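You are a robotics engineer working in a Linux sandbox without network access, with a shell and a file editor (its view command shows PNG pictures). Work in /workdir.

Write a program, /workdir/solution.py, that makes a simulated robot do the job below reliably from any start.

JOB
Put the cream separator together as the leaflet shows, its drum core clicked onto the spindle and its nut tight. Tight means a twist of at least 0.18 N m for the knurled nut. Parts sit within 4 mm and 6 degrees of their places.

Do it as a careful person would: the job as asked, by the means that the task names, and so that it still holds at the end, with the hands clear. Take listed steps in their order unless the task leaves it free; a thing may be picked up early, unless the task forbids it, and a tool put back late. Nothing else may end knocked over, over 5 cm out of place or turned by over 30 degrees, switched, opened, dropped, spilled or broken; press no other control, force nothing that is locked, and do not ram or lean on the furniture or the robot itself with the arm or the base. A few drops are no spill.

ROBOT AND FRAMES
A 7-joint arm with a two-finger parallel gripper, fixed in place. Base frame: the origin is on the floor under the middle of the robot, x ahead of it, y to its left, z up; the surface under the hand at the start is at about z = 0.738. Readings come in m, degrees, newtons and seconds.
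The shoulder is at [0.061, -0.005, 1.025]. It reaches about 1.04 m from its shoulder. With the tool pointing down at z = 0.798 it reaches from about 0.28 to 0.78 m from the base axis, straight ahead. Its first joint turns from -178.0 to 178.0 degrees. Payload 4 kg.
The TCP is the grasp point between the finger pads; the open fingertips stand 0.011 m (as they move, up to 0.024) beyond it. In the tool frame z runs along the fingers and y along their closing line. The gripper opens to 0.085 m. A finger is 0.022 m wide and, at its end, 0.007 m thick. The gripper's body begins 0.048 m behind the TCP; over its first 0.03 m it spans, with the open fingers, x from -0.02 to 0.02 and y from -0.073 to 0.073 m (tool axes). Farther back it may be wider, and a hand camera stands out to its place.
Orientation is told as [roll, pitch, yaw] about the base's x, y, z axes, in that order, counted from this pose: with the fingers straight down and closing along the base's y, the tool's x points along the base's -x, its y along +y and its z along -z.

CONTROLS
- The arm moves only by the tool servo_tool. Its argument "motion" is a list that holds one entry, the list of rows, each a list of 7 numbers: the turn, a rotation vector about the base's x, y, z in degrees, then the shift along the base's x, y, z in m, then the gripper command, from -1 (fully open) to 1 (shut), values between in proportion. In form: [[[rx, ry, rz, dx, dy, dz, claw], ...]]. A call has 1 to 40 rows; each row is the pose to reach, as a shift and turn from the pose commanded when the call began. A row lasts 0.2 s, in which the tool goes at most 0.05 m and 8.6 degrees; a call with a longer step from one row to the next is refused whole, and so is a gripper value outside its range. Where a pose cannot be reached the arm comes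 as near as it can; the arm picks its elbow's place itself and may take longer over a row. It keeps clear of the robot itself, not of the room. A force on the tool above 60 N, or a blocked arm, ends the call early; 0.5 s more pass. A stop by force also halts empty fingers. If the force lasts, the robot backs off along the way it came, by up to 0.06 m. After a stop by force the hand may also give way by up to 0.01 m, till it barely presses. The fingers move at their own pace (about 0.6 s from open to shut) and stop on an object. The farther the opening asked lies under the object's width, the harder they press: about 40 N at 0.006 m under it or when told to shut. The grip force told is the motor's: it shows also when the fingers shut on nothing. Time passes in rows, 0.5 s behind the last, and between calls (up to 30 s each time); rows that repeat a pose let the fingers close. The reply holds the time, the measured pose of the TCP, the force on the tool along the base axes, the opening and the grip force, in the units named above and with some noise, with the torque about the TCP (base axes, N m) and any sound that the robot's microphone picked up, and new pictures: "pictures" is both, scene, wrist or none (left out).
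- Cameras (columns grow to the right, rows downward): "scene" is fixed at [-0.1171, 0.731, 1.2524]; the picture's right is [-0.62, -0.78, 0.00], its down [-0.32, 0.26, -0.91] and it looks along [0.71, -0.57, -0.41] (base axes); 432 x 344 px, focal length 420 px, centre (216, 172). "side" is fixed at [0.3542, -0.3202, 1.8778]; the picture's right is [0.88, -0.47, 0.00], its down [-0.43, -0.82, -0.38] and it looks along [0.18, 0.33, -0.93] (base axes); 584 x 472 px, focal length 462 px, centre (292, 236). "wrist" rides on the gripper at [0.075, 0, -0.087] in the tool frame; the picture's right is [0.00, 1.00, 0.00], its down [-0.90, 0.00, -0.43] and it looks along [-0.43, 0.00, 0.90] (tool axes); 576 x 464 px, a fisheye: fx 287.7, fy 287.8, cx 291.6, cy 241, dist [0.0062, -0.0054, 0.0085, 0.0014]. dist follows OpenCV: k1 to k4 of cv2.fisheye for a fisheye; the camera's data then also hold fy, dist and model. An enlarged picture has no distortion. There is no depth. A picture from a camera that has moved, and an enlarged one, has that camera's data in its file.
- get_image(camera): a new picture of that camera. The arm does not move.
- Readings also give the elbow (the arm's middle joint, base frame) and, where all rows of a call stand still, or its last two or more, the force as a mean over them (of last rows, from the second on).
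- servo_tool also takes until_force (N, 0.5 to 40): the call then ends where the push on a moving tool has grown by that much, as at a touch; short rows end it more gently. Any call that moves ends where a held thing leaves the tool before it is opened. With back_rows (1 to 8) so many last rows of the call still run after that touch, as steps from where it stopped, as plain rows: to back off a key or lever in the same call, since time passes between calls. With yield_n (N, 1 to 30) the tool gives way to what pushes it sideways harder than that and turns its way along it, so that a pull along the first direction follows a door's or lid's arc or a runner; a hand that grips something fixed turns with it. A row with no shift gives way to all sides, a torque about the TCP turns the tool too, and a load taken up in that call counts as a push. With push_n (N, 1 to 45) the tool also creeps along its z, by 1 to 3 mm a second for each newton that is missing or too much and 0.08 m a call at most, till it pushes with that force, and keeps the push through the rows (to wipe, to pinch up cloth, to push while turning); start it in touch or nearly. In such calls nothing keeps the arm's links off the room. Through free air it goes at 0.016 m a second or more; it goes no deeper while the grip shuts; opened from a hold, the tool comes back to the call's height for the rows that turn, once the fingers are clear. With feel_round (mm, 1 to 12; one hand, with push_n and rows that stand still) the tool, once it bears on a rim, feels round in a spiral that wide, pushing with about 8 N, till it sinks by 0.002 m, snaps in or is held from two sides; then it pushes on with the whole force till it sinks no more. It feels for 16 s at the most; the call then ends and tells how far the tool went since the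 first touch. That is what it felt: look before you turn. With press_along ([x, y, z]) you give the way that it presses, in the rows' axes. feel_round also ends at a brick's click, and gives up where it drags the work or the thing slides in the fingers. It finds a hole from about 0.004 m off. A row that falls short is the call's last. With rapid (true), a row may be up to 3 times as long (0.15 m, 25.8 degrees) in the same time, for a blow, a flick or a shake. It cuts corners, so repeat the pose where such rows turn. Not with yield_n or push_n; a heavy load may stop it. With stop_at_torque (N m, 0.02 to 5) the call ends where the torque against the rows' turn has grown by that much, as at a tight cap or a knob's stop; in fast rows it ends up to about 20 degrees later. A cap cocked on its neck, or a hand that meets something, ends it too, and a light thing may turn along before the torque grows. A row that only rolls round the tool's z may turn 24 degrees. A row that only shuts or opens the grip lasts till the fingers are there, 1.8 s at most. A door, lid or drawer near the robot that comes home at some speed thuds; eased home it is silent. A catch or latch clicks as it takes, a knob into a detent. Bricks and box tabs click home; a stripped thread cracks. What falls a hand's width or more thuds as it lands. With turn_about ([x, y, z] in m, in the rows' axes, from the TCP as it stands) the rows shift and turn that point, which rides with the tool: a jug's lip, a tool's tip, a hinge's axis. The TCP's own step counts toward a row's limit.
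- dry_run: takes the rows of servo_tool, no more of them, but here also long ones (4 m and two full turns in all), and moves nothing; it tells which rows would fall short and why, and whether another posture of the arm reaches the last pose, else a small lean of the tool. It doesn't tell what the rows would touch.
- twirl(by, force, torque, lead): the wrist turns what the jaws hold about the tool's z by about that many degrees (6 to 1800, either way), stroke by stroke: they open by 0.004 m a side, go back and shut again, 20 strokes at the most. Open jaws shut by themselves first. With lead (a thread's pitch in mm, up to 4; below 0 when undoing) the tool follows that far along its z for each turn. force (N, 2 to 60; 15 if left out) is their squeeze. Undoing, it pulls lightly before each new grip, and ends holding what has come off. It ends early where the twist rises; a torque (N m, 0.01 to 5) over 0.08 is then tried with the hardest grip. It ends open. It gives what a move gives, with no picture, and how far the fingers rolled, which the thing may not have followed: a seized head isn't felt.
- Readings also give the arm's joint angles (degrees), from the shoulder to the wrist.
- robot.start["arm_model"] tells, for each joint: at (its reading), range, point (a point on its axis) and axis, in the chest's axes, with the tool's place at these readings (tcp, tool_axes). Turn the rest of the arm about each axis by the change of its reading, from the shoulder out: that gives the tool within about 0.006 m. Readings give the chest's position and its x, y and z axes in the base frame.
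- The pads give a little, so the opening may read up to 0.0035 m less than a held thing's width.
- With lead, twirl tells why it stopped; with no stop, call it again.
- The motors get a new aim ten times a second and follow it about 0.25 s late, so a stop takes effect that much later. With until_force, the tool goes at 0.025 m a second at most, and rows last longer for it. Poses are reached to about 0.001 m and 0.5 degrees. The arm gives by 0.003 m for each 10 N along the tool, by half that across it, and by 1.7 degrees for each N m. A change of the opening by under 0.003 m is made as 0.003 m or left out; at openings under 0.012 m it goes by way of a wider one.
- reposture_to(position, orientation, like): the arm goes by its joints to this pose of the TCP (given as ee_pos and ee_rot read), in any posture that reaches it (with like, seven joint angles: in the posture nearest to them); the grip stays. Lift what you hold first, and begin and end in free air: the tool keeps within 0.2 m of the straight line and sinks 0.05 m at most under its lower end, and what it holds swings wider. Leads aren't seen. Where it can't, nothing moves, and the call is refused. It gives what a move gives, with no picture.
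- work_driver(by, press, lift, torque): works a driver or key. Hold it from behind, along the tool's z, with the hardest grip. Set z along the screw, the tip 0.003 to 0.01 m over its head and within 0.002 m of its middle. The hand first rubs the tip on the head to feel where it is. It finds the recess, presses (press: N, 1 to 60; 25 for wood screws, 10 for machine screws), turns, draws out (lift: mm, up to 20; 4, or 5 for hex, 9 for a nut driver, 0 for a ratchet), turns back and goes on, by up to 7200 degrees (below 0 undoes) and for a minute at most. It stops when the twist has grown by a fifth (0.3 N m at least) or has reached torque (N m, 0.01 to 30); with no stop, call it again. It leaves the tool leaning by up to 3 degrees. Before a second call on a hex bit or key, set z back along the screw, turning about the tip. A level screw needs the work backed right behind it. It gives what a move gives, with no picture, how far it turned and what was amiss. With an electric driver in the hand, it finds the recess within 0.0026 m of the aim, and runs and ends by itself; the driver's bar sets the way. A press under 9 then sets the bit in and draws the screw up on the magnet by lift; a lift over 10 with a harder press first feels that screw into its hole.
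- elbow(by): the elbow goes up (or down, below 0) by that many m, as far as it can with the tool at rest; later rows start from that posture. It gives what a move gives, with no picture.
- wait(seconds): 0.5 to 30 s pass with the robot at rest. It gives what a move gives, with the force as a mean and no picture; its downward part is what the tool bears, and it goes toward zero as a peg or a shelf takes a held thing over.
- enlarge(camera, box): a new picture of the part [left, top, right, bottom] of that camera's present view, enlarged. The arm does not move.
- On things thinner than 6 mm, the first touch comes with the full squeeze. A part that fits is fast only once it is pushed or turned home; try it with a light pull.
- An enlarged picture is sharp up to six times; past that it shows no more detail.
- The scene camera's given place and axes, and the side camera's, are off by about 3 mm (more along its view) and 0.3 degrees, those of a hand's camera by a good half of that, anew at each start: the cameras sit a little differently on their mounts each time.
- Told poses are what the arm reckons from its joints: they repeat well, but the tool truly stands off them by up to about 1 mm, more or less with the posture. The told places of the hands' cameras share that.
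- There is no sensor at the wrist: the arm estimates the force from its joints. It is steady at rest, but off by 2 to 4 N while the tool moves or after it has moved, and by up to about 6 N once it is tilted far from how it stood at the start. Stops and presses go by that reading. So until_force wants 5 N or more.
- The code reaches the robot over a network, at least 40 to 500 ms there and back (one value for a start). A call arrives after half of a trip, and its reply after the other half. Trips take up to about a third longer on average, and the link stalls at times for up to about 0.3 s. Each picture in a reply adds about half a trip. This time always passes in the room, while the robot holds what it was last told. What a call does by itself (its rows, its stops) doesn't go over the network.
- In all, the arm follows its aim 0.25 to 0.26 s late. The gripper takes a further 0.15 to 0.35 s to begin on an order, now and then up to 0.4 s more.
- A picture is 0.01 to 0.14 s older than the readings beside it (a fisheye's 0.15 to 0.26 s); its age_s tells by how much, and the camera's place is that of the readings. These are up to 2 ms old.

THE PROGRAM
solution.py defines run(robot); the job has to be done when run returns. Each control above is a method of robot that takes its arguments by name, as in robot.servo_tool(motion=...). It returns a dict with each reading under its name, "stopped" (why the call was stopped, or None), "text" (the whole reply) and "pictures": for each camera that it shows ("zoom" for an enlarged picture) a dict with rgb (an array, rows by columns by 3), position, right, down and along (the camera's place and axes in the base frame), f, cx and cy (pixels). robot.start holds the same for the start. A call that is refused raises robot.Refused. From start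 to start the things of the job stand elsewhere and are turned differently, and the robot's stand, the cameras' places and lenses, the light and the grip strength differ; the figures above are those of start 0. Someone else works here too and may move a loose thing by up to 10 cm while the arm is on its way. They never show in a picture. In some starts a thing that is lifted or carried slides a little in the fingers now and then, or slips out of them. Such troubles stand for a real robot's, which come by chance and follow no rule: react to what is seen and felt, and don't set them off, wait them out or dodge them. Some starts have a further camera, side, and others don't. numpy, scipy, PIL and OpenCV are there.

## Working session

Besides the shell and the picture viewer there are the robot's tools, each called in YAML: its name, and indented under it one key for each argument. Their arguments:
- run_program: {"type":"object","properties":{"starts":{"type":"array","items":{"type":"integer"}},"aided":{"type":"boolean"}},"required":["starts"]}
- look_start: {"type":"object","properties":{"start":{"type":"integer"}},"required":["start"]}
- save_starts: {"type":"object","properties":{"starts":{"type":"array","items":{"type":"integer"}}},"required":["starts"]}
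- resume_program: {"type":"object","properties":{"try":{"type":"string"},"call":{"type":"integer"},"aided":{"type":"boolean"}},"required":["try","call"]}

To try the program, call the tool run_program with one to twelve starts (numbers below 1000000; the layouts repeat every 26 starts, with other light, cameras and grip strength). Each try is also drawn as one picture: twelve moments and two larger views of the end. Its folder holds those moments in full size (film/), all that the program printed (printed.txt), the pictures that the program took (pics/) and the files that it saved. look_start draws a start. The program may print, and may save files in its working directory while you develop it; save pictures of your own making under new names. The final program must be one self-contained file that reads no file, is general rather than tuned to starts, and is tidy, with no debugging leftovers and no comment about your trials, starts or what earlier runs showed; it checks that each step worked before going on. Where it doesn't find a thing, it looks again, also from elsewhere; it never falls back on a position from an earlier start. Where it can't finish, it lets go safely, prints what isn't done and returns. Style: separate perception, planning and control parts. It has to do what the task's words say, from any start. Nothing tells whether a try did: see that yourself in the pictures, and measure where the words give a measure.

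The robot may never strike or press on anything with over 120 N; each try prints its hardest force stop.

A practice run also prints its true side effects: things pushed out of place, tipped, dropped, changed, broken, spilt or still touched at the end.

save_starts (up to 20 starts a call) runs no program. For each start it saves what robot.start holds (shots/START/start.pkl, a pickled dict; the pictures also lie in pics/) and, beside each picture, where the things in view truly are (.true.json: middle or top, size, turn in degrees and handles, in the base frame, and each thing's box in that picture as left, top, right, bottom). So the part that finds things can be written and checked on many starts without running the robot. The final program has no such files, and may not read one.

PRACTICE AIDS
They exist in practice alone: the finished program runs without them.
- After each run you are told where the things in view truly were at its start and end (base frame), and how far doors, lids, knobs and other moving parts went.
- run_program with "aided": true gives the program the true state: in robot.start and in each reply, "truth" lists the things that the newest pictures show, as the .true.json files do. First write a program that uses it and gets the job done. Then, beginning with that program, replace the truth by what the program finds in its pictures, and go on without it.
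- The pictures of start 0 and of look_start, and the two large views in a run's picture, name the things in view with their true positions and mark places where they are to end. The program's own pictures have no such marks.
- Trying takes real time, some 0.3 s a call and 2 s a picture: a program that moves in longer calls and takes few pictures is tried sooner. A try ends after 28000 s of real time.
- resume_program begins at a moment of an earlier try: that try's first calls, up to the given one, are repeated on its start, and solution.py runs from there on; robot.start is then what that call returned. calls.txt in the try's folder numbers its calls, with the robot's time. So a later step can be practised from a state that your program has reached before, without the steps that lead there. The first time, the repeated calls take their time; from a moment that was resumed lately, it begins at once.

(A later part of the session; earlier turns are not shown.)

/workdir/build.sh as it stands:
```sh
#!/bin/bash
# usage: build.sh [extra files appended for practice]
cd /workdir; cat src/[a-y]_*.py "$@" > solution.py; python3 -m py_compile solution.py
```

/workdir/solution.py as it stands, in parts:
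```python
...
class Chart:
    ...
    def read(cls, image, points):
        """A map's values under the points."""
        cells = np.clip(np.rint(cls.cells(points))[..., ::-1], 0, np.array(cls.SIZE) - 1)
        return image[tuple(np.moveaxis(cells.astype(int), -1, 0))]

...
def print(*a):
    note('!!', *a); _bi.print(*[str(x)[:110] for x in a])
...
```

```bash
cd /workdir && cat src/c_perception.py
```

```text
# ----------------------------------------------------------------------------------------------
# Perception
# ----------------------------------------------------------------------------------------------

ANY_WAY = np.eye(6)
SHIFTS, TURNS = ANY_WAY[:3], ANY_WAY[3:]
LEVEL, YAW = SHIFTS[:2], TURNS[2]


def colour_share(rgb, colour):
    """How much each colour value is of the named hue, from 0 to 1, whatever its brightness."""
    red, green, blue = np.moveaxis(rgb / (rgb.max(-1, keepdims=True) + 8.0), -1, 0)
    if colour == "blue":
        amount = np.minimum(blue - red - 0.15, 2 * (blue - green) + 0.2)
    elif colour == "yellow":
        amount = np.minimum(np.minimum(red, green) - blue - 0.2, red - blue - 0.35)
    elif colour == "brass":
        amount = np.minimum(1.5 * (np.minimum(red, green) - blue - 0.13), red - blue - 0.27)
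    else:
        amount = red - np.maximum(green, blue) - 0.35
    return np.clip(amount / 0.2, 0, 1).astype(np.float32)


class Lens:
    """Maps points in a camera's own frame to pixels."""

    def __init__(self, picture):
        self.focal = np.array([picture["f"], picture.get("fy", picture["f"])])
        self.centre = np.array([picture["cx"], picture["cy"]]) - 0.5
        self.fisheye = picture["dist"] if picture.get("model") == "fisheye" else None
        self.size = np.array(picture["rgb"].shape[1::-1])

    def __call__(self, points):
        across, depth = points[..., :2], points[..., 2:]
        if self.fisheye is None:
            return self.centre + self.focal * across / np.maximum(depth, 5 * MM)
        off_axis = np.hypot(across[..., :1], across[..., 1:]) + 1e-9
        angle = np.arctan2(off_axis, depth)
        bent = angle * np.polyval([*self.fisheye[::-1], 1], angle ** 2)
        return self.centre + self.focal * across * bent / off_axis


class View:
    """One picture of the hand camera. mount is the camera's true pose in its told frame."""

    def __init__(self, picture, opening, mount):
        left, _, right = np.linalg.svd(
            np.column_stack([picture["right"], picture["down"], picture["along"]]))
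        self.told = Pose(picture["position"], left @ right)
        self.camera = self.told * mount
        self.lens = Lens(picture)
        self.rgb = picture["rgb"].astype(np.float32)
        self.tones = np.sqrt(self.rgb * 110 / np.percentile(self.rgb, 60).clip(50, 200) + 10)
        self.clear = self._clear_of_hand(opening, CAMERA * mount)
        self._fields = {}

    def _clear_of_hand(self, opening, camera):
        clear = np.ones(self.rgb.shape[:2], np.uint8)
        if self.lens.fisheye is not None:
            clear = cv2.circle(0 * clear, self.lens.centre.astype(int).tolist(),
                               int(1.08 * self.lens.focal[0]), 1, -1)
        for block in (*finger_blocks(opening), PALM):
            grown = Block(block.low / MM - 1, block.high / MM + 1)
            pixels = self.lens(camera.local(grown.corners)).astype(np.int32)
            cv2.fillConvexPoly(clear, cv2.convexHull(pixels), 0)
        return clear

    def project(self, points):
        return self.lens(self.camera.local(points))

    def pixel_size(self, point):
        """What one pixel spans at that point."""
        across = self.camera.R[:, 0] * MM
        return MM / np.linalg.norm(self.project(point + across) - self.project(point))

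    @staticmethod
    def sample(image, pixels):
        shape = pixels.shape[:-1] + image.shape[2:]
        if not pixels.size:
            return np.zeros(shape, image.dtype)
        grid = np.asarray(pixels, np.float32).reshape(len(pixels), -1, 2)
        return cv2.remap(image, grid, None, cv2.INTER_LINEAR).reshape(shape)

    def shows(self, points):
        return self.sample(self.clear, self.project(points)) > 0

    def field(self, blur):
        blur = round(2 * blur) / 2
        if blur not in self._fields:
            self._fields[blur] = edge_field(self.tones, blur) * self.clear[..., None]
        return self._fields[blur]


def edge_field(tones, blur, faint=0.5):
    """Cosine and sine of twice the gradient's angle, near zero where the gradient is faint."""
    smooth = cv2.GaussianBlur(tones, (0, 0), blur)
    gx, gy = (cv2.Sobel(smooth, -1, *order, scale=blur * 0.3) for order in ((1, 0), (0, 1)))
    xx, yy, xy = (np.einsum("ijk,ijk->ij", a, b) for a, b in ((gx, gx), (gy, gy), (gx, gy)))
    return np.dstack([xx - yy, 2 * xy]) / (xx + yy + faint ** 2)[..., None]


def motion_rates(view, points, about):
    """How the points' pixels move with a small shift and turn: an array of (point, 2, 6)."""
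    pixels = view.project(points)
    by_shift = np.stack([view.project(points + 1e-5 * axis) - pixels for axis in (X, Y, Z)], -1)
    by_shift /= 1e-5
    return np.concatenate([by_shift, np.cross((points - about)[:, None], by_shift)], -1)


class Trace:
    """A thing's outline laid over one view, and the edges that the picture has near it."""

    def __init__(self, thing, view, others=()):
        points, directions = thing.outline(view.camera.p, others)
        shown = view.shows(points)
        self.view = view
        self.points = thing.pose.local(points[shown])
        self.directions = directions[shown] @ thing.pose.R
        self.pixel = view.pixel_size(thing.middle)
        self.lay(thing)

    def lay(self, thing):
        points = thing.pose(self.points)
        self.pixels = self.view.project(points)
        self.rates = motion_rates(self.view, points, thing.middle)
        along = unit(np.einsum("nij,nj->ni", self.rates[..., :3], self.directions @ thing.pose.R.T))
        self.normals = along[:, ::-1] * [1, -1]
        self.slopes = np.einsum("ni,nij->nj", self.normals, self.rates) * self.pixel

    def votes(self, steps, spacing):
        """For each trial step, how well the picture's edges line up with the moved outline."""
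        some = slice(None, None, 1 + len(self.points) // 250)
        pixels = self.pixels[some] + np.einsum("nij,sj->sni", self.rates[some], steps)
        found = View.sample(self.view.field(max(1.0, 0.4 * spacing / self.pixel)), pixels)
        nx, ny = self.normals[some].T
        agreement = found[..., 0] * (nx * nx - ny * ny) + found[..., 1] * 2 * nx * ny
        return agreement.mean(1) * len(self.points)

    def gaps(self, span):
        """For each outline point, the way along its normal to an edge: infinite if none is near."""
        reach = int(np.ceil(span / self.pixel)) + 2
        offsets = np.arange(-reach - 3, reach + 4)
        pixels = self.pixels[:, None] + offsets[:, None] * self.normals[:, None]
        aside = 1.5 * self.normals[:, None, ::-1] * [1, -1]
        left, mid, right = (View.sample(self.view.tones, pixels + k * aside) for k in (-1, 0, 1))
        line = (left + mid + right) / 3
        across = np.linalg.norm(line[:, 4:] + line[:, 3:-1] - line[:, 1:-3] - line[:, :-4], axis=-1)
        along = 2 * np.linalg.norm(right - left, axis=-1)[:, 3:-3]
        before, strength, after = across[:, :-2], across[:, 1:-1], across[:, 2:]
        peak = (strength >= before) & (strength > after) & (strength > np.maximum(0.7, 1.5 * along))
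        places = offsets[3:-3] + 0.5 * (after - before) / (2 * strength - before - after + 1e-6)
        places = np.where(peak, places * self.pixel, np.inf)
        worth = np.sqrt(strength) * np.exp(-(places / max(span, 2 * self.pixel)) ** 2 * 2)
        return places[np.arange(len(places)), worth.argmax(1)]

    def equations(self, span):
        """Weighted linear equations for the step that brings the outline onto the edges."""
        gaps = self.gaps(span)
        near = np.isfinite(gaps)
        weights = 1 / (1 + (gaps[near] / max(0.4 * span, 0.7 * self.pixel)) ** 2)
        weights /= max(self.pixel, 0.2 * MM)
        return self.slopes[near] * weights[:, None], gaps[near] * weights

    def hits(self):
        limit = max(0.4 * MM, 0.8 * self.pixel)
        return np.abs(self.gaps(limit)) < limit


def lay_over(thing, views, others=()):
    traces = [Trace(thing, view, others) for view in views]
    return [trace for trace in traces if len(trace.points) > 20]


def settle(thing, traces, freedoms):
    """Moves the thing, in the ways that it is free to move, until its outline lies on the edges."""
    freedoms = np.array(freedoms)
    for span in (1.2 * MM, 1.2 * MM, 0.8 * MM, 0.8 * MM, 0.5 * MM, 0.5 * MM):
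        for trace in traces:
            trace.lay(thing)
        slopes, gaps = (np.concatenate(column)
                        for column in zip(*(trace.equations(span) for trace in traces)))
        slopes = slopes @ freedoms.T
        damping = freedoms @ np.diag([1 / MM] * 3 + [1 / 0.03] * 3) ** 2 @ freedoms.T
        step = np.linalg.solve(slopes.T @ slopes + damping, slopes.T @ gaps) @ freedoms
        thing = Thing(thing.shape, thing.pose.nudged(step, thing.middle))
    for trace in traces:
        trace.lay(thing)
    thing.match = float(np.concatenate([trace.hits() for trace in traces]).mean())
    return thing


def fit(guess, views, freedoms, search=(), others=(), finest=MM):
    """The pose near a guess that matches the views best.

    search lists the motions, each as long as it may be, that are combed through first.
    """
    traces = lay_over(guess, views, others)
    if not traces:
        return Thing(guess.shape, guess.pose)
    if not len(search):
        return settle(guess, traces, freedoms)
    search = np.array(search)
    travel = np.max([np.percentile(np.abs(trace.slopes @ search.T), 90, axis=0)
                     for trace in traces], axis=0)
    spacing = finest
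    while np.prod(2 * np.ceil(travel / spacing) + 1) > 10000:
        spacing *= 1.2
    halves = np.ceil(travel / spacing).astype(int).clip(1)
    cells = np.array(list(itertools.product(*(range(-half, half + 1) for half in halves))))
    search = search / halves[:, None]
    votes = sum(trace.votes(cells @ search, spacing) for trace in traces)
    fits = []
    for _ in range(3):
        cell = cells[votes.argmax()]
        start = Thing(guess.shape, guess.pose.nudged(cell @ search, guess.middle))
        fits.append(fit(start, views, freedoms, search, others, spacing / 2) if spacing > 1.5 * MM
                    else settle(start, traces, freedoms))
        votes[np.abs(cells - cell).max(1) < 2] = -np.inf
    return fit(max(fits, key=lambda thing: thing.match), views, freedoms, others=others)
```

```bash
cd /workdir && cat src/d_search.py; cat src/z_debug.py
```

```text
class Chart:
    """Wide views merged into maps of the work area as seen from above."""

    CELL = 1.5 * MM
    ORIGIN = np.array([-0.3, -0.8])
    SIZE = (1200, 960)

    def __init__(self, views):
        self.views = views
        self._rims = {}

    @classmethod
    def cells(cls, points):
        return (np.asarray(points)[..., :2] - cls.ORIGIN) / cls.CELL

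    @classmethod
    def read(cls, image, points):
        """A map's values under the points."""
        cells = np.clip(np.rint(cls.cells(points))[..., ::-1], 0, np.array(cls.SIZE) - 1)
        return image[tuple(np.moveaxis(cells.astype(int), -1, 0))]

    @classmethod
    def disc(cls, radius):
        return cv2.getStructuringElement(cv2.MORPH_ELLIPSE, (2 * round(radius / cls.CELL) + 1,) * 2)

    def layers(self, height):
        """Each view redrawn onto the level at that height: its window, pixels and weights."""
        for view in self.views:
            middle = (self.cells(view.camera.p) // 8).astype(int)[::-1]
            low, high = (np.clip(8 * (middle + half), 0, self.SIZE) for half in (-40, 40))
            rows, columns = np.mgrid[low[0]:high[0]:8, low[1]:high[1]:8] + 3.5
            points = np.dstack([columns * self.CELL + self.ORIGIN[0],
                                rows * self.CELL + self.ORIGIN[1], 0 * rows + height])
            steepness = unit(view.camera.p - points)[..., 2:] ** 4
            coarse = np.dstack([view.project(points), steepness]).astype(np.float32)
            fine = cv2.resize(coarse, None, fx=8, fy=8)
            weights = fine[..., 2] * View.sample(view.clear, fine[..., :2])
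            yield view, np.s_[low[0]:high[0], low[1]:high[1]], fine[..., :2], weights

    def merged(self, height, measure, depth):
        total, weight = np.zeros((*self.SIZE, depth), np.float32), np.zeros(self.SIZE, np.float32)
        for view, window, pixels, weights in self.layers(height):
            total[window] += np.atleast_3d(measure(view, pixels)) * weights[..., None]
            weight[window] += weights
        return total / (weight[..., None] + 0.3)

    def colour(self, height, colour):
        return self.merged(
            height, lambda view, at: View.sample(colour_share(view.rgb, colour), at), 1)[..., 0]

    @classmethod
    def ring(cls, radii):
        """A filter that takes the mean along circles of these radii, and each cell's angle."""
        half = int(max(radii) / cls.CELL) + 3
        rows, columns = np.mgrid[-half:half + 1, -half:half + 1]
        ring = sum(np.exp(-(np.hypot(rows, columns) - radius / cls.CELL) ** 2) / radius
                   for radius in radii)
        return ring / ring.sum(), np.arctan2(rows, columns)

    def circles(self, height, radii):
        """How well circles of these radii round each cell lie on edges."""
        if height not in self._rims:
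            self._rims[height] = self.merged(
                height, lambda view, at: edge_field(View.sample(view.tones, at), 0.6, 1.0), 2)
        ring, angle = self.ring(radii)
        return sum(cv2.filter2D(self._rims[height][..., k], -1, ring * wave(2 * angle))
                   for k, wave in enumerate((np.cos, np.sin)))

    def red_circles(self, height, radii):
        """How well circles of these radii round each cell lie on thin red lines."""
        redness = self.merged(
            height, lambda view, at: View.sample(view.tones, at) @ [1, -1, 0], 1)[..., 0]
        lines = cv2.GaussianBlur(redness, (0, 0), 0.8) - cv2.GaussianBlur(redness, (0, 0), 2.5)
        lines, aside = np.tanh(lines / 0.1), 5.5 * MM
        inner, on, outer = (cv2.filter2D(lines, -1, self.ring(radii + step)[0])
                            for step in (-aside, 0, aside))
        return np.minimum(on, -2 * np.maximum(inner, outer)).clip(0, 0.6)

    def bare(self, table):
        """Where the table top itself shows: there two views share its grain."""
        grains = []
        for view, window, pixels, weights in self.layers(table):
            grey = np.log(View.sample(view.tones, pixels).sum(-1) + 1)
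            grain = cv2.GaussianBlur(grey, (0, 0), 0.8)
            grain -= cv2.medianBlur(cv2.medianBlur(grain, 5), 5)
            grains.append(np.zeros(self.SIZE, np.float32))
            grains[-1][window] = np.tanh(grain / 0.008) * (weights > 0.1)
        bare = np.zeros(self.SIZE, np.uint8)
        for a, b in itertools.combinations(grains, 2):
            bare |= cv2.blur(a * b, (15, 15)) > 0.31
        return bare

    @classmethod
    def table_top(cls, bare, things):
        """Where the table is bare, or covered by one of the things."""
        top = bare.copy()
        for thing in things:
            cv2.fillConvexPoly(top, cv2.convexHull(cls.cells(thing.points).astype(np.int32)), 1)
        _, labels, stats, _ = cv2.connectedComponentsWithStats(cv2.dilate(top, cls.disc(3 * MM)))
        top[stats[labels, cv2.CC_STAT_AREA] * cls.CELL ** 2 < 0.01] = 0
        for operation in (cv2.MORPH_CLOSE, cv2.MORPH_OPEN):
            top = cv2.morphologyEx(top, operation, cls.disc(15 * MM))
        return top

    @classmethod
    def beyond(cls, top):
        """What isn't table top and lies past the table's near edge: anything may stand there."""
        fan = dict(center=tuple(cls.cells(SHOULDER)), maxRadius=900)
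        rays = cv2.warpPolar(top, (900, 2000), flags=cv2.WARP_FILL_OUTLIERS, **fan)
        past = cv2.warpPolar(np.maximum.accumulate(rays, axis=1), cls.SIZE[::-1],
                             flags=cv2.WARP_FILL_OUTLIERS | cv2.WARP_INVERSE_MAP, **fan)
        return cv2.morphologyEx(past & ~top, cv2.MORPH_OPEN, cls.disc(15 * MM))

    @classmethod
    def peaks(cls, scores, count, apart=0.015):
        """The best places of a map, and their scores."""
        scores = scores.copy()
        for _ in range(count):
            _, score, _, cell = cv2.minMaxLoc(scores)
            yield cls.ORIGIN + np.array(cell) * cls.CELL, score
            cv2.circle(scores, cell, round(apart / cls.CELL), -1, -1)


def best_views(views, point, count=3):
    showing = [view for view in views if view.shows(point[None])[0]]
    return sorted(showing, key=lambda view: np.linalg.norm(view.camera.p - point))[:count]


def colour_at(views, points, colour):
    """The share of that colour at the points, as a mean over the views that show each."""
    shown = np.array([view.shows(points) for view in views])
    shares = [colour_share(View.sample(view.rgb, view.project(points)), colour) for view in views]
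    return np.sum(shares * shown, axis=0) / np.maximum(shown.sum(0), 1)


def swept(pose, probes):
    """The probes, turned about the pose's axis degree by degree."""
    return np.array([pose(probes @ turn(Z, angle).T) for angle in range(360)])


def patch_middle(values, width):
    """The angle at which a patch of that many degrees stands out most from what lies beside it."""
    apart = np.abs(wrap(np.arange(360)[:, None] - np.arange(360))) - width / 2
    contrast = -np.sign(apart) * np.clip(1 - np.abs(apart) / 12, 0, 1) @ values / 12
    return np.argmax(contrast), contrast.max()


def face_housing(view, housing):
    """Turns the housing's x axis to the middle of its dark label."""
    probes = np.array([(74.1, 0, 21), (73.5, 0, 32.5), (72.6, 0, 46.5)]) * MM
    points = swept(housing.pose, probes)
    facing = unit(points - housing.pose.p)[..., :2] @ unit((view.camera.p - housing.pose.p)[:2])
    darkness = -np.log(View.sample(view.rgb, view.project(points))[..., 0] + 10)
    darkness -= np.percentile(darkness[facing > 0.3], 15)
    angle, contrast = patch_middle((darkness * (facing > 0.3)).mean(1), 80)
    return Thing(HOUSING, housing.pose * Pose(R=turn(Z, angle)), contrast)


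def tube_angle(views, spout):
    """How far a spout's tube is turned from its x axis, or None if the tube doesn't show."""
    points = swept(spout.pose, SPOUT_TUBE.pose(np.arange(15, 60, 5)[:, None] * MM * Z))
    shares = colour_at(views, points, spout.shape.colour)
    beside = np.maximum(np.roll(shares, 13, axis=0), np.roll(shares, -13, axis=0))
    angle, contrast = patch_middle((shares * (1 - 0.7 * beside)).mean(1), 10)
    return angle if contrast > 0.15 else None


def colouring(thing, views):
    """How much of a thing shows its own colour; 1 for things that have none."""
    if thing.shape.colour is None or not views:
        return 1.0
    around = (thing.shape.points[::3, None] + 1.2 * MM * np.vstack([np.eye(3), -np.eye(3)])[None]
              - MM * Z).reshape(-1, 3)
    inside = around[thing.shape.distance(around) < -0.4 * MM]
    return float(colour_at(views, thing.pose(inside), thing.shape.colour).mean())


def on_table(thing, table):
    """The same thing, raised or lowered until it rests on the table."""
    return thing.shifted((table - thing.points[:, 2].min()) * Z)


def best_of(things):
    return max(things, key=lambda thing: thing.match, default=None)


def borne_out(thing, views, slack=0.0):
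    """Whether close views show the thing: by its edges, and by its colour if it has one."""
    least = 0.45 if thing.shape in SPOUTS else 0.55 if thing.shape in (CHAMBER, HOPPER) else 0.64
    return thing.match > least - slack and colouring(thing, views) > 0.3


def swivel(thing, axis, through):
    """A thing's turn about an axis through a point, as a motion."""
    return np.r_[np.cross(axis, thing.middle - through), axis]


def fit_spin(thing, views, freedoms, others=(), most=180):
    """Finds how far a thing that isn't round is spun about its own axis."""
    spin = swivel(thing, thing.pose.R[:, 2], thing.middle)
    if thing.shape is STOPPER:
        return best_of(fit(thing.spun(angle), views, [*freedoms, spin], [spin * 0.2], others)
                       for angle in range(-80, 100, 20))
    angle = tube_angle(views, thing) if thing.shape in SPOUTS else None
    if angle is None or abs(wrap(angle)) > most:
        return thing
    return fit(thing.spun(angle), views, [*freedoms, spin], [spin * 0.04], others)


def fit_on_table(guess, views, reach, others=()):
    """Fits a thing that rests on the table: it can only shift and turn on it."""
    search = list(LEVEL * reach)
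    if guess.shape is not STOPPER:
        return fit_spin(fit(guess, views, LEVEL, search, others), views, LEVEL, others)
    yaws = range(0, 180, 30) if guess.upright else [0]
    return best_of(fit(guess.turned(turn(Z, yaw)), views, [*LEVEL, YAW], [*search, YAW * 0.25],
                       others) for yaw in yaws)


def spot_housing(views, table):
    """Finds the motor housing; its foot tells the table's height."""
    chart, (height, radii), fits = Chart(views), HOUSING.signature, []
    for level in table + np.arange(-12, 13, 6) * MM:
        for place, _ in chart.peaks(chart.circles(level + height * MM, np.array(radii) * MM), 2):
            guess = Thing(HOUSING, Pose([*place, level]))
            showing = best_views(views, guess.middle)
            if len(showing) > 1:
                fits.append(fit(guess, showing, SHIFTS, SHIFTS * 4 * MM, finest=1.5 * MM))
    return best_of(fits)


def stopper_guesses(chart, table):
    """Red patches at the height of a standing stopper's handle, and of a lying one's."""
    handle = 88 * MM * Z
    for attitude, yaws in ((np.eye(3), range(0, 180, 20)), (turn(X, 93), range(0, 360, 10))):
        level = on_table(Thing(STOPPER, Pose(R=attitude)), table).pose(handle)[2]
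        red = chart.colour(level, "red")
        patches = cv2.GaussianBlur(red, (0, 0), 3.5) - cv2.GaussianBlur(red, (0, 0), 12)
        for place, score in chart.peaks(patches, 8):
            middle = np.append(place, level)
            views = best_views(chart.views, middle)
            things = [Thing(STOPPER, Pose(middle, turn(Z, yaw) @ attitude) * Pose(-handle))
                      for yaw in yaws]
            if score > 0.12:
                yield max(things, key=lambda thing: colouring(thing, views)), min(score, 0.3)


def guesses(shape, chart, table):
    if shape is STOPPER:
        yield from stopper_guesses(chart, table)
        return
    height, radii = shape.signature
    circles = chart.red_circles if shape is CORE else chart.circles
    for place, score in chart.peaks(circles(table + height * MM, np.array(radii) * MM), 8):
        if score > 0.1:
            yield Thing(shape, Pose([*place, table])), score


def overlaps(thing, others):
    return any(level_distance(thing.middle, other.middle) < 0.7 * other.shape.radius
               or np.mean(other.distance(thing.points) < -2 * MM) > 0.05 for other in others)


def spot(shape, chart, table, known):
    """The things of that shape on the table apart from the known ones, the likeliest first."""
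    found = []
    for guess, score in guesses(shape, chart, table):
        views = best_views(chart.views, guess.middle)
        if views and not overlaps(guess, known):
            thing = fit_on_table(guess, views, 3 * MM, known)
            thing.match = (thing.match + score) / 2 * min(1.0, 2 * colouring(thing, views))
            found.append(thing)
    return sorted(found, key=lambda thing: -thing.match)


def is_among(thing, others):
    return any(other.shape is thing.shape and np.linalg.norm(other.middle - thing.middle) < 6 * MM
               for other in others)


def take_stock(chart, table, shapes, fixed, phantoms):
    """Finds as many of the shapes on the table as it can. The plainest to see go first, so that
    their rims aren't taken for those of the others."""
    found = []
    for shape in (HOPPER, MILK_SPOUT, CREAM_SPOUT, CHAMBER, FLOAT, HOOD, STAND, DISC, NUT, CORE,
                  STOPPER):
        for thing in spot(shape, chart, table, fixed + found) if shape in shapes else ():
            missing = shapes.count(shape) - [other.shape for other in found].count(shape)
            if missing and thing.match > 0.28:
                found += [] if overlaps(thing, found) or is_among(thing, phantoms) else [thing]
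    return found


def stencils(shape, screen, eye, cell):
    """A shape in each attitude, and a filter for its outline on a screen that faces the eye."""
    distance = np.linalg.norm(eye - screen.p)
    tilts = range(0, 91 if shape is NUT else 181, 10)
    for tilt, spin in itertools.product(tilts, (0, 60, 120) if shape is STOPPER else (0,)):
        thing = Thing(shape, screen * Pose(-shape.height / 2 * Z)).spun(spin)
        thing = thing.turned(turn(screen.R[:, 0], tilt))
        points, directions = thing.outline(eye)
        points, plane = screen.local(points), [1, 1j, 0]
        places = points @ plane * distance / (distance - points[:, 2]) / cell
        doubled = -np.exp(2j * np.angle(directions @ screen.R @ plane)) / len(points)
        half = int(np.abs(places).max()) + 2
        for angle in range(0, 360, 8):
            rotor, kernel = np.exp(1j * np.radians(angle)), np.zeros((2 * half + 1,) * 2, complex)
            cells = np.rint(places * rotor) + half * (1 + 1j)
            rows, columns = cells.imag.astype(int), cells.real.astype(int)
            np.add.at(kernel, (rows, columns), doubled * rotor ** 2)
            yield thing.turned(turn(screen.R[:, 2], angle)), (kernel.real, kernel.imag)


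def spot_fallen(shape, view, place, others):
    """The likeliest thing of that shape, in any attitude, within a few cm of a place."""
    middle, eye, cell = place + 0.5 * shape.size * Z, view.camera.p, shape.size / 28
    screen = Pose(middle, swing(Z, eye - middle))
    steps = np.arange(-0.045 - shape.size, 0.045 + shape.size, cell)
    shifts = np.dstack(np.meshgrid(steps, steps)) @ screen.R[:, :2].T
    pixels, unclaimed = view.project(middle + shifts), view.clear.copy()
    for trace in itertools.chain(*(lay_over(other, [view]) for other in others)):
        for pixel in trace.pixels[trace.hits()].astype(int).tolist():
            cv2.circle(unclaimed, pixel, int(2.5 * MM / trace.pixel), 0, -1)
    tones = cv2.GaussianBlur(view.tones, (0, 0), 0.35 * cell / view.pixel_size(middle))
    field = edge_field(View.sample(tones, pixels), 0.7, 1.0)
    field *= View.sample(unclaimed, pixels)[..., None]
    found = []
    for thing, kernels in stencils(shape, screen, eye, cell):
        scores = sum(cv2.filter2D(field[..., k], -1, kernel, borderType=cv2.BORDER_CONSTANT)
                     for k, kernel in enumerate(kernels))
        _, score, _, (column, row) = cv2.minMaxLoc(scores)
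        found.append(Thing(shape, thing.pose.shifted(shifts[row, column]), score))
    fits = []
    while found and len(fits) < 6:
        guess = best_of(found)
        found = [other for other in found if np.linalg.norm(other.middle - guess.middle) > 0.012
                 or angle_between(other.pose.R[:, 2], guess.pose.R[:, 2]) > 22]
        leans = [swivel(guess, axis, guess.middle) for axis in guess.pose.R.T[:2]]
        search = [*screen.R.T @ SHIFTS * [[cell], [cell], [0.025]], *np.multiply(leans, 0.12)]
        fits.append(fit(guess, [view], [*SHIFTS, *leans], search))
        fits[-1].match *= min(1.0, 2 * colouring(fits[-1], [view]))
    return fit_spin(best_of(fits), [view], SHIFTS)


def fit_again(guess, view, others):
    """Fits a resting thing once more in a close view: it keeps its tilt."""
    freedoms, search = list(SHIFTS if guess.shape.radius > 0.05 else LEVEL), list(LEVEL * 5 * MM)
    if guess.upright:
        return fit_spin(fit(guess, [view], freedoms, search, others), [view], freedoms, others)
    return fit(guess, [view], [*freedoms, YAW], [*search, YAW * 0.08], others)


def fit_in_hand(guess, hand, view):
    """Fits a held thing. Between the pads it can slide two ways and pivot; it rolls but little."""
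    pinch, closing, axis = hand(0.016 * Z), hand.R[:, 1], guess.pose.R[:, 2]
    pivot, roll = swivel(guess, closing, pinch), swivel(guess, unit(np.cross(closing, axis)), pinch)
    along_x, along_y, along_z = hand.R.T @ SHIFTS
    freedoms = [along_x, along_z, pivot, roll] + ([] if guess.shape is STOPPER else [along_y])
    search = np.array([along_x * 4 * MM, along_z * 4 * MM, pivot * 0.06])
    thing = fit(guess, [view], freedoms, [*search, roll * 0.03], finest=0.9 * MM)
    thing = fit_spin(thing, [view], freedoms, most=25)
    if thing.match < 0.75:
        wider = fit(guess, [view], freedoms, search * [[3], [4], [7]])
        wider = fit(wider, [view], freedoms, [*search / 2, roll * 0.05], finest=0.9 * MM)
        thing = best_of([thing, fit_spin(wider, [view], freedoms, most=25)])
    return thing


def fit_freely(guess, views, others):
    """Fits a thing that may be shifted and tilted a little, and spun any way.

    The views disagree by up to a millimetre, so each is scored with a small shift of its own.
    """
    leans = np.array([swivel(guess, axis, guess.middle) for axis in guess.pose.R.T[:2]])
    freedoms, fits = [*SHIFTS, *leans], []
    reach = 5 * MM + UNFASTENED.get(guess.shape, 0) / 2 * Z
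    shifts = reach[:, None] * guess.pose.R.T @ SHIFTS
    for search in (shifts, [*shifts, *leans * 0.1]):
        thing = fit_spin(fit(guess, views, freedoms, search, others), views, freedoms, others)
        thing.match = np.mean([fit(thing, [view], LEVEL, others=others).match for view in views])
        fits.append(thing)
        if thing.match > 0.72:
            break
    return best_of(fits)


def stem_offset(view, seat):
    """How far the float lies off its seat. Seen down through the hopper's outlet, the top of its
    stem is a lighter disc in the dark."""
    steps = np.arange(-7, 7.1, 0.25) * MM
    shifts = np.array([(x, y, 0) for x in steps for y in steps])
    red = cv2.GaussianBlur(view.rgb[..., 0], (0, 0), 2)
    inner, outer = (View.sample(red, view.project(seat.crown + shifts[:, None] + r * spokes(72)))
                    for r in (6.75 * MM, 7.25 * MM))
    drops = np.clip((inner - outer) / (inner + 1), 0, 1) * (inner < 0.6 * np.median(red))
    return shifts[np.argmax(np.mean(drops ** 2, axis=1))]


def calibrate(housing, views, pad_view):
    """How the camera sits on its mount, and where the housing stands.

    views show the housing, which is fixed, from several sides; pad_view shows the open fingers.
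    """
    rows = [np.hstack([np.diag([1 / 0.002] * 3 + [1 / 0.003] * 3), np.zeros((6, 3))])]
    values = [np.zeros(6)]

    def note(view, seen, known=None):
        point = view.camera.local(seen)
        sight = view.told.R @ unit(point)
        weight = (np.eye(3) - 0.6 * np.outer(sight, sight)) / (0.3 * MM)
        by_turn = view.told.R @ np.cross(np.eye(3), point).T
        rows.append(weight @ np.hstack([view.told.R, by_turn, -np.eye(3) * (known is None)]))
        values.append(weight @ ((0 if known is None else known) - view.told(point)))

    hand = pad_view.told * CAMERA.inverse()
    pad_view.clear[:] = 1
    search = pad_view.told.R.T @ SHIFTS * np.array([[5], [5], [10]]) * MM
    pads = fit(Thing(OPEN_PADS, hand), [pad_view], SHIFTS, search, finest=0.6 * MM)
    if pads.match > 0.7:
        note(pad_view, pads.pose.p, hand.p)
    rim = HOUSING.signature[0] * MM * Z
    sightings = [fit(housing, [view], SHIFTS, SHIFTS * 7 * MM) for view in views]
    seen = [(view, thing) for view, thing in zip(views, sightings) if thing.match > 0.35]
    for view, thing in seen:
        note(view, thing.pose(rim))
    solution = np.linalg.lstsq(np.vstack(rows), np.concatenate(values), rcond=None)[0]
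    mount = Pose().nudged(solution[:6], np.zeros(3))
    return mount, Thing(HOUSING, Pose(solution[6:] - rim), len(seen) / len(views))




import pickle as _pk, time as _tm, builtins as _bi
LOG = []
def note(*a):
    open('notes.txt', 'a').write(' '.join('[' + ' '.join('%.1f' % v for v in x) + ']' if isinstance(x, np.ndarray) else ('%.2f' % x if isinstance(x, float) else str(x)) for x in a) + '\n')
def print(*a):
    note('!!', *a); _bi.print(*[str(x)[:110] for x in a])
_view_init = View.__init__
def _vi(self, picture, opening, mount):
    _view_init(self, picture, opening, mount)
    self.index = len(LOG)
    LOG.append(dict(picture, w=opening, mount=(mount.p, mount.R), fits=[]))
View.__init__ = _vi
def mark(view, thing, label=''):
    LOG[view.index]['fits'].append((label, thing.shape.name, thing.pose.p, thing.pose.R, thing.match))
def rv(R): return Rotation.from_matrix(R).as_rotvec(degrees=True)
def _wrap(owner, name, after):
    f = owner[name] if isinstance(owner, dict) else getattr(owner, name)
    def g(*a, **k):
        t0 = _tm.process_time(); r = f(*a, **k); _S['dt'] = _tm.process_time() - t0; after(r, *a, **k); return r
    owner.__setitem__(name, g) if isinstance(owner, dict) else setattr(owner, name, g)
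_S = {}
def _take(r, s, reply, aim=None):
    _S['reply'] = reply
    if 'out of reach' in reply['text'] and aim is not None: note('  SHORT', np.array(reply['joint angles']), reply['text'].split('as the arm can:')[1].split(chr(10))[0][:150])
    if 'fingers rolled' in reply: note('  twirl t', reply['t'], reply['fingers rolled'], reply['strokes'], s.pose.p * 1e3, reply['stopped'], reply.get('heard', ''))
_wrap(Arm, 'take', _take)
_wrap(Arm, 'follow', lambda r, s, poses, **o: note('    t', _S['reply']['t'], 'n', len(poses), 'feel' if o else '', 'p', s.pose.p * 1e3, 'err', (s.pose.p - poses[-1].p) * 1e3, 'F', s.force, 'w %.1f' % (s.opening * 1e3), (r or '')[:75], 'HEARD ' + str(_S['reply']['heard']) if _S['reply'].get('heard') else ''))
def _co(h):
    c = arm_coordinates(h); return 'r%.2f tw%.0f lean%.0f' % (c[0], c[3], np.degrees(np.linalg.norm(c[4:])))
_wrap(Bench, 'transfer', lambda r, s, t, g: s.on_stack(g) and note('plan', t.shape.name, 'n', len(s.stack), *(['None'] if r is None else [_co(t.pose * r.grip.hand), '->', _co(r.goal.pose * r.grip.hand), 'aside', r.aside * 1e3, 'cost', float(r.cost)]), 'cpu', _S['dt']))
_le = Arm.lift_elbow
def _le2(s):
    j, t = np.array(_S['reply']['joint angles']), _S['reply']['t']; _le(s)
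    note('    t elbow', _S['reply']['t'] - t, j[:3], np.array(_S['reply']['joint angles']), _S['reply']['stopped'])
Arm.lift_elbow = _le2
_wrap(Arm, 'unwind', lambda r, s, h: note('unwind', bool(r), np.array(_S['reply']['joint angles'])))
_G = globals()
_wrap(_G, 'fit_again', lambda r, t, v, o: (mark(v, r, 'pick'), note('  seen', v.index, (r.pose.p - t.pose.p) * 1e3, wrap(r.pose.yaw - t.pose.yaw), 'm', r.match)))
_wrap(_G, 'fit_in_hand', lambda r, g, h, v: (mark(v, r, 'held'), note('  held', v.index, (r.pose(g.pose.local(h(.016 * Z))) - h(.016 * Z)) @ h.R * 1e3, rv(r.pose.R @ g.pose.R.T) @ h.R, 'm', r.match)))
_wrap(_G, 'fit_freely', lambda r, g, V, o: ([mark(v, r, 'insp') for v in V], note('  insp', g.shape.name, V[0].index, (r.pose.p - g.pose.p) * 1e3, 'tilt', r.pose.tilt, 'yaw', wrap(r.pose.yaw - g.pose.yaw), 'm', r.match, 'cpu', _S['dt'])))
_wrap(_G, 'take_stock', lambda r, c, *a: note('stock', c.views[0].index, *['%s %.0f,%.0f %.2f' % (t.shape.name.split()[-1], *t.pose.p[:2] * 1e3, t.match) for t in r], 'cpu', _S['dt']))
_wrap(_G, 'spot_housing', lambda r, *a: r and note('spot housing', r.pose.p * 1e3, r.match))
_wrap(_G, 'face_housing', lambda r, v, h: (mark(v, r, 'label'), note('housing', r.pose.p * 1e3, r.pose.yaw, r.match, h.match)))
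_wrap(_G, 'spot_fallen', lambda r, sh, v, p, o: (mark(v, r, 'hunt'), note('  hunt', sh.name, v.index, p * 1e3, r.middle * 1e3, 'tilt', r.pose.tilt, 'm', r.match, 'cpu', _S['dt'])))
_wrap(_G, 'stem_offset', lambda r, v, s: (mark(v, s.shifted(r), 'peer'), note('  peer', v.index, r * 1e3)))
_wrap(_G, 'fit_spin', lambda r, t, V, f, o=(), **k: len(f) or (mark(V[0], r, 'tube'), note('  tube', V[0].index, wrap(r.pose.yaw - t.pose.yaw), 'm', r.match)))
_wrap(Bench, 'stopover', lambda r, s, t: note('stopover', t.shape.name, 'tilt', t.pose.tilt, *(['None'] if r is None else [_co(t.pose * r.grip.hand), '->', _co(r.goal.pose * r.grip.hand), r.goal.middle * 1e3, 'tilt', r.goal.pose.tilt, 'w', r.grip.width * 1e3, 'cost', float(r.cost)]), 'cpu', _S['dt']))
_run = run
def run(robot):
    try: _run(robot)
    except Exception:
        import traceback; note(traceback.format_exc()); raise
    finally:
        note('end cpu', _tm.process_time(), 'pictures', len(LOG))
        _pk.dump(LOG, open('log.pkl', 'wb'))
_wrap(Bench, 'porch', lambda r, s, h, g: r and note('  porch', (r.p - h.p) * 1e3))
```

```bash
cd /workdir && ./build.sh && python3 - <<'EOF'
import ast,re,collections
s=open('solution.py').read()
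t=ast.parse(s)
words=collections.Counter(re.findall(r'[A-Za-z_]\w*', s))
names=set()
for n in ast.walk(t):
    if isinstance(n,(ast.FunctionDef,ast.ClassDef)): names.add(n.name)
    elif isinstance(n,ast.Name) and isinstance(n.ctx,ast.Store): names.add(n.id)
    elif isinstance(n,ast.Attribute) and isinstance(n.ctx,ast.Store): names.add(n.attr)
    elif isinstance(n,ast.arg): names.add(n.arg)
print([n for n in names if words[n]<2])
print(len(s.splitlines()), max(map(len,s.splitlines())))
print(re.findall(r'open\(|pickle|truth|print\(', s))
EOF
tail -c 300 solution.py | cat -A | tail -5; grep -n "^# ---" -B3 solution.py | head -80; cp solution.py dev/final_candidate_1.py
```

```text
['__mul__', '__post_init__', 'run']
2206 100
['print(', 'print(', 'print(', 'print(']
        undone = [shape for shape, _, _ in LEAFLET]$
    if undone:$
        print("Not done:", ", ".join(shape.name for shape in undone))$
    else:$
        print("The cream separator is put together.")$
19-import numpy as np
20-from scipy.spatial.transform import Rotation
21-
22:# ----------------------------------------------------------------------------------------------
23-# Models
24:# ----------------------------------------------------------------------------------------------
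--
407-OPEN_PADS = Shape("open pads", [Wire(np.array(PAD_EDGES) * [1, side, 1]) for side in (-1, 1)])
408-
409-
410:# ----------------------------------------------------------------------------------------------
411-# Perception
412:# ----------------------------------------------------------------------------------------------
--
1058-    return mount, Thing(HOUSING, Pose(solution[6:] - rim), len(seen) / len(views))
1059-
1060-
1061:# ----------------------------------------------------------------------------------------------
1062-# Planning
1063:# ----------------------------------------------------------------------------------------------
--
1604-        over_others = np.mean(Chart.read(clear, points) > clear[0, 0])
1605-        near_edge = np.clip(1 - Chart.read(self.from_edge, load.middle) / 0.1, 0, 2)
1606-        return 1 + (points[:, 2].min() - self.table) / 0.04 + 4 * over_others + 6 * near_edge
1607:# ----------------------------------------------------------------------------------------------
1608-# Control
1609:# ----------------------------------------------------------------------------------------------
--
2077-                     if thing is None or misfit(thing, seat) > 1.1), None)
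2078-
2079-
2080:# ----------------------------------------------------------------------------------------------
2081-# Job
2082:# ----------------------------------------------------------------------------------------------
```

```bash
cd /workdir && printf '\n\n' >> src/e_planning.py && ./build.sh && sed -n 1603,1614p solution.py && grep -n "^class Chart" -B4 solution.py && grep -n "^def travel" -B4 solution.py && grep -n "^SPOUT_WALL" -B4 solution.py && cp solution.py dev/final_candidate_1.py
```

```text
        points = load.points
        over_others = np.mean(Chart.read(clear, points) > clear[0, 0])
        near_edge = np.clip(1 - Chart.read(self.from_edge, load.middle) / 0.1, 0, 2)
        return 1 + (points[:, 2].min() - self.table) / 0.04 + 4 * over_others + 6 * near_edge


# ----------------------------------------------------------------------------------------------
# Control
# ----------------------------------------------------------------------------------------------

TOLD_ZERO = np.diag([-1.0, 1.0, -1.0])
ROW_TIME, MOST_ROWS = 0.2, 40
627-        votes[np.abs(cells - cell).max(1) < 2] = -np.inf
628-    return fit(max(fits, key=lambda thing: thing.match), views, freedoms, others=others)
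629-
630-
631:class Chart:
1759-        reply = self.arm.call(self.arm.robot.enlarge, camera="wrist", box=box)
1760-        return View(reply["pictures"]["zoom"], self.arm.opening, self.mount)
1761-
1762-
1763:def travel(arm, bench, hand, grip=None):
322-            points, directions = points[shown], directions[shown]
323-        return points, directions
324-
325-
326:SPOUT_WALL = [(61.6, 6), (61.6, 0), (62, 0), (62, 6), (65.9, 6), (65.8, 32.2), (63.4, 32.2),
```

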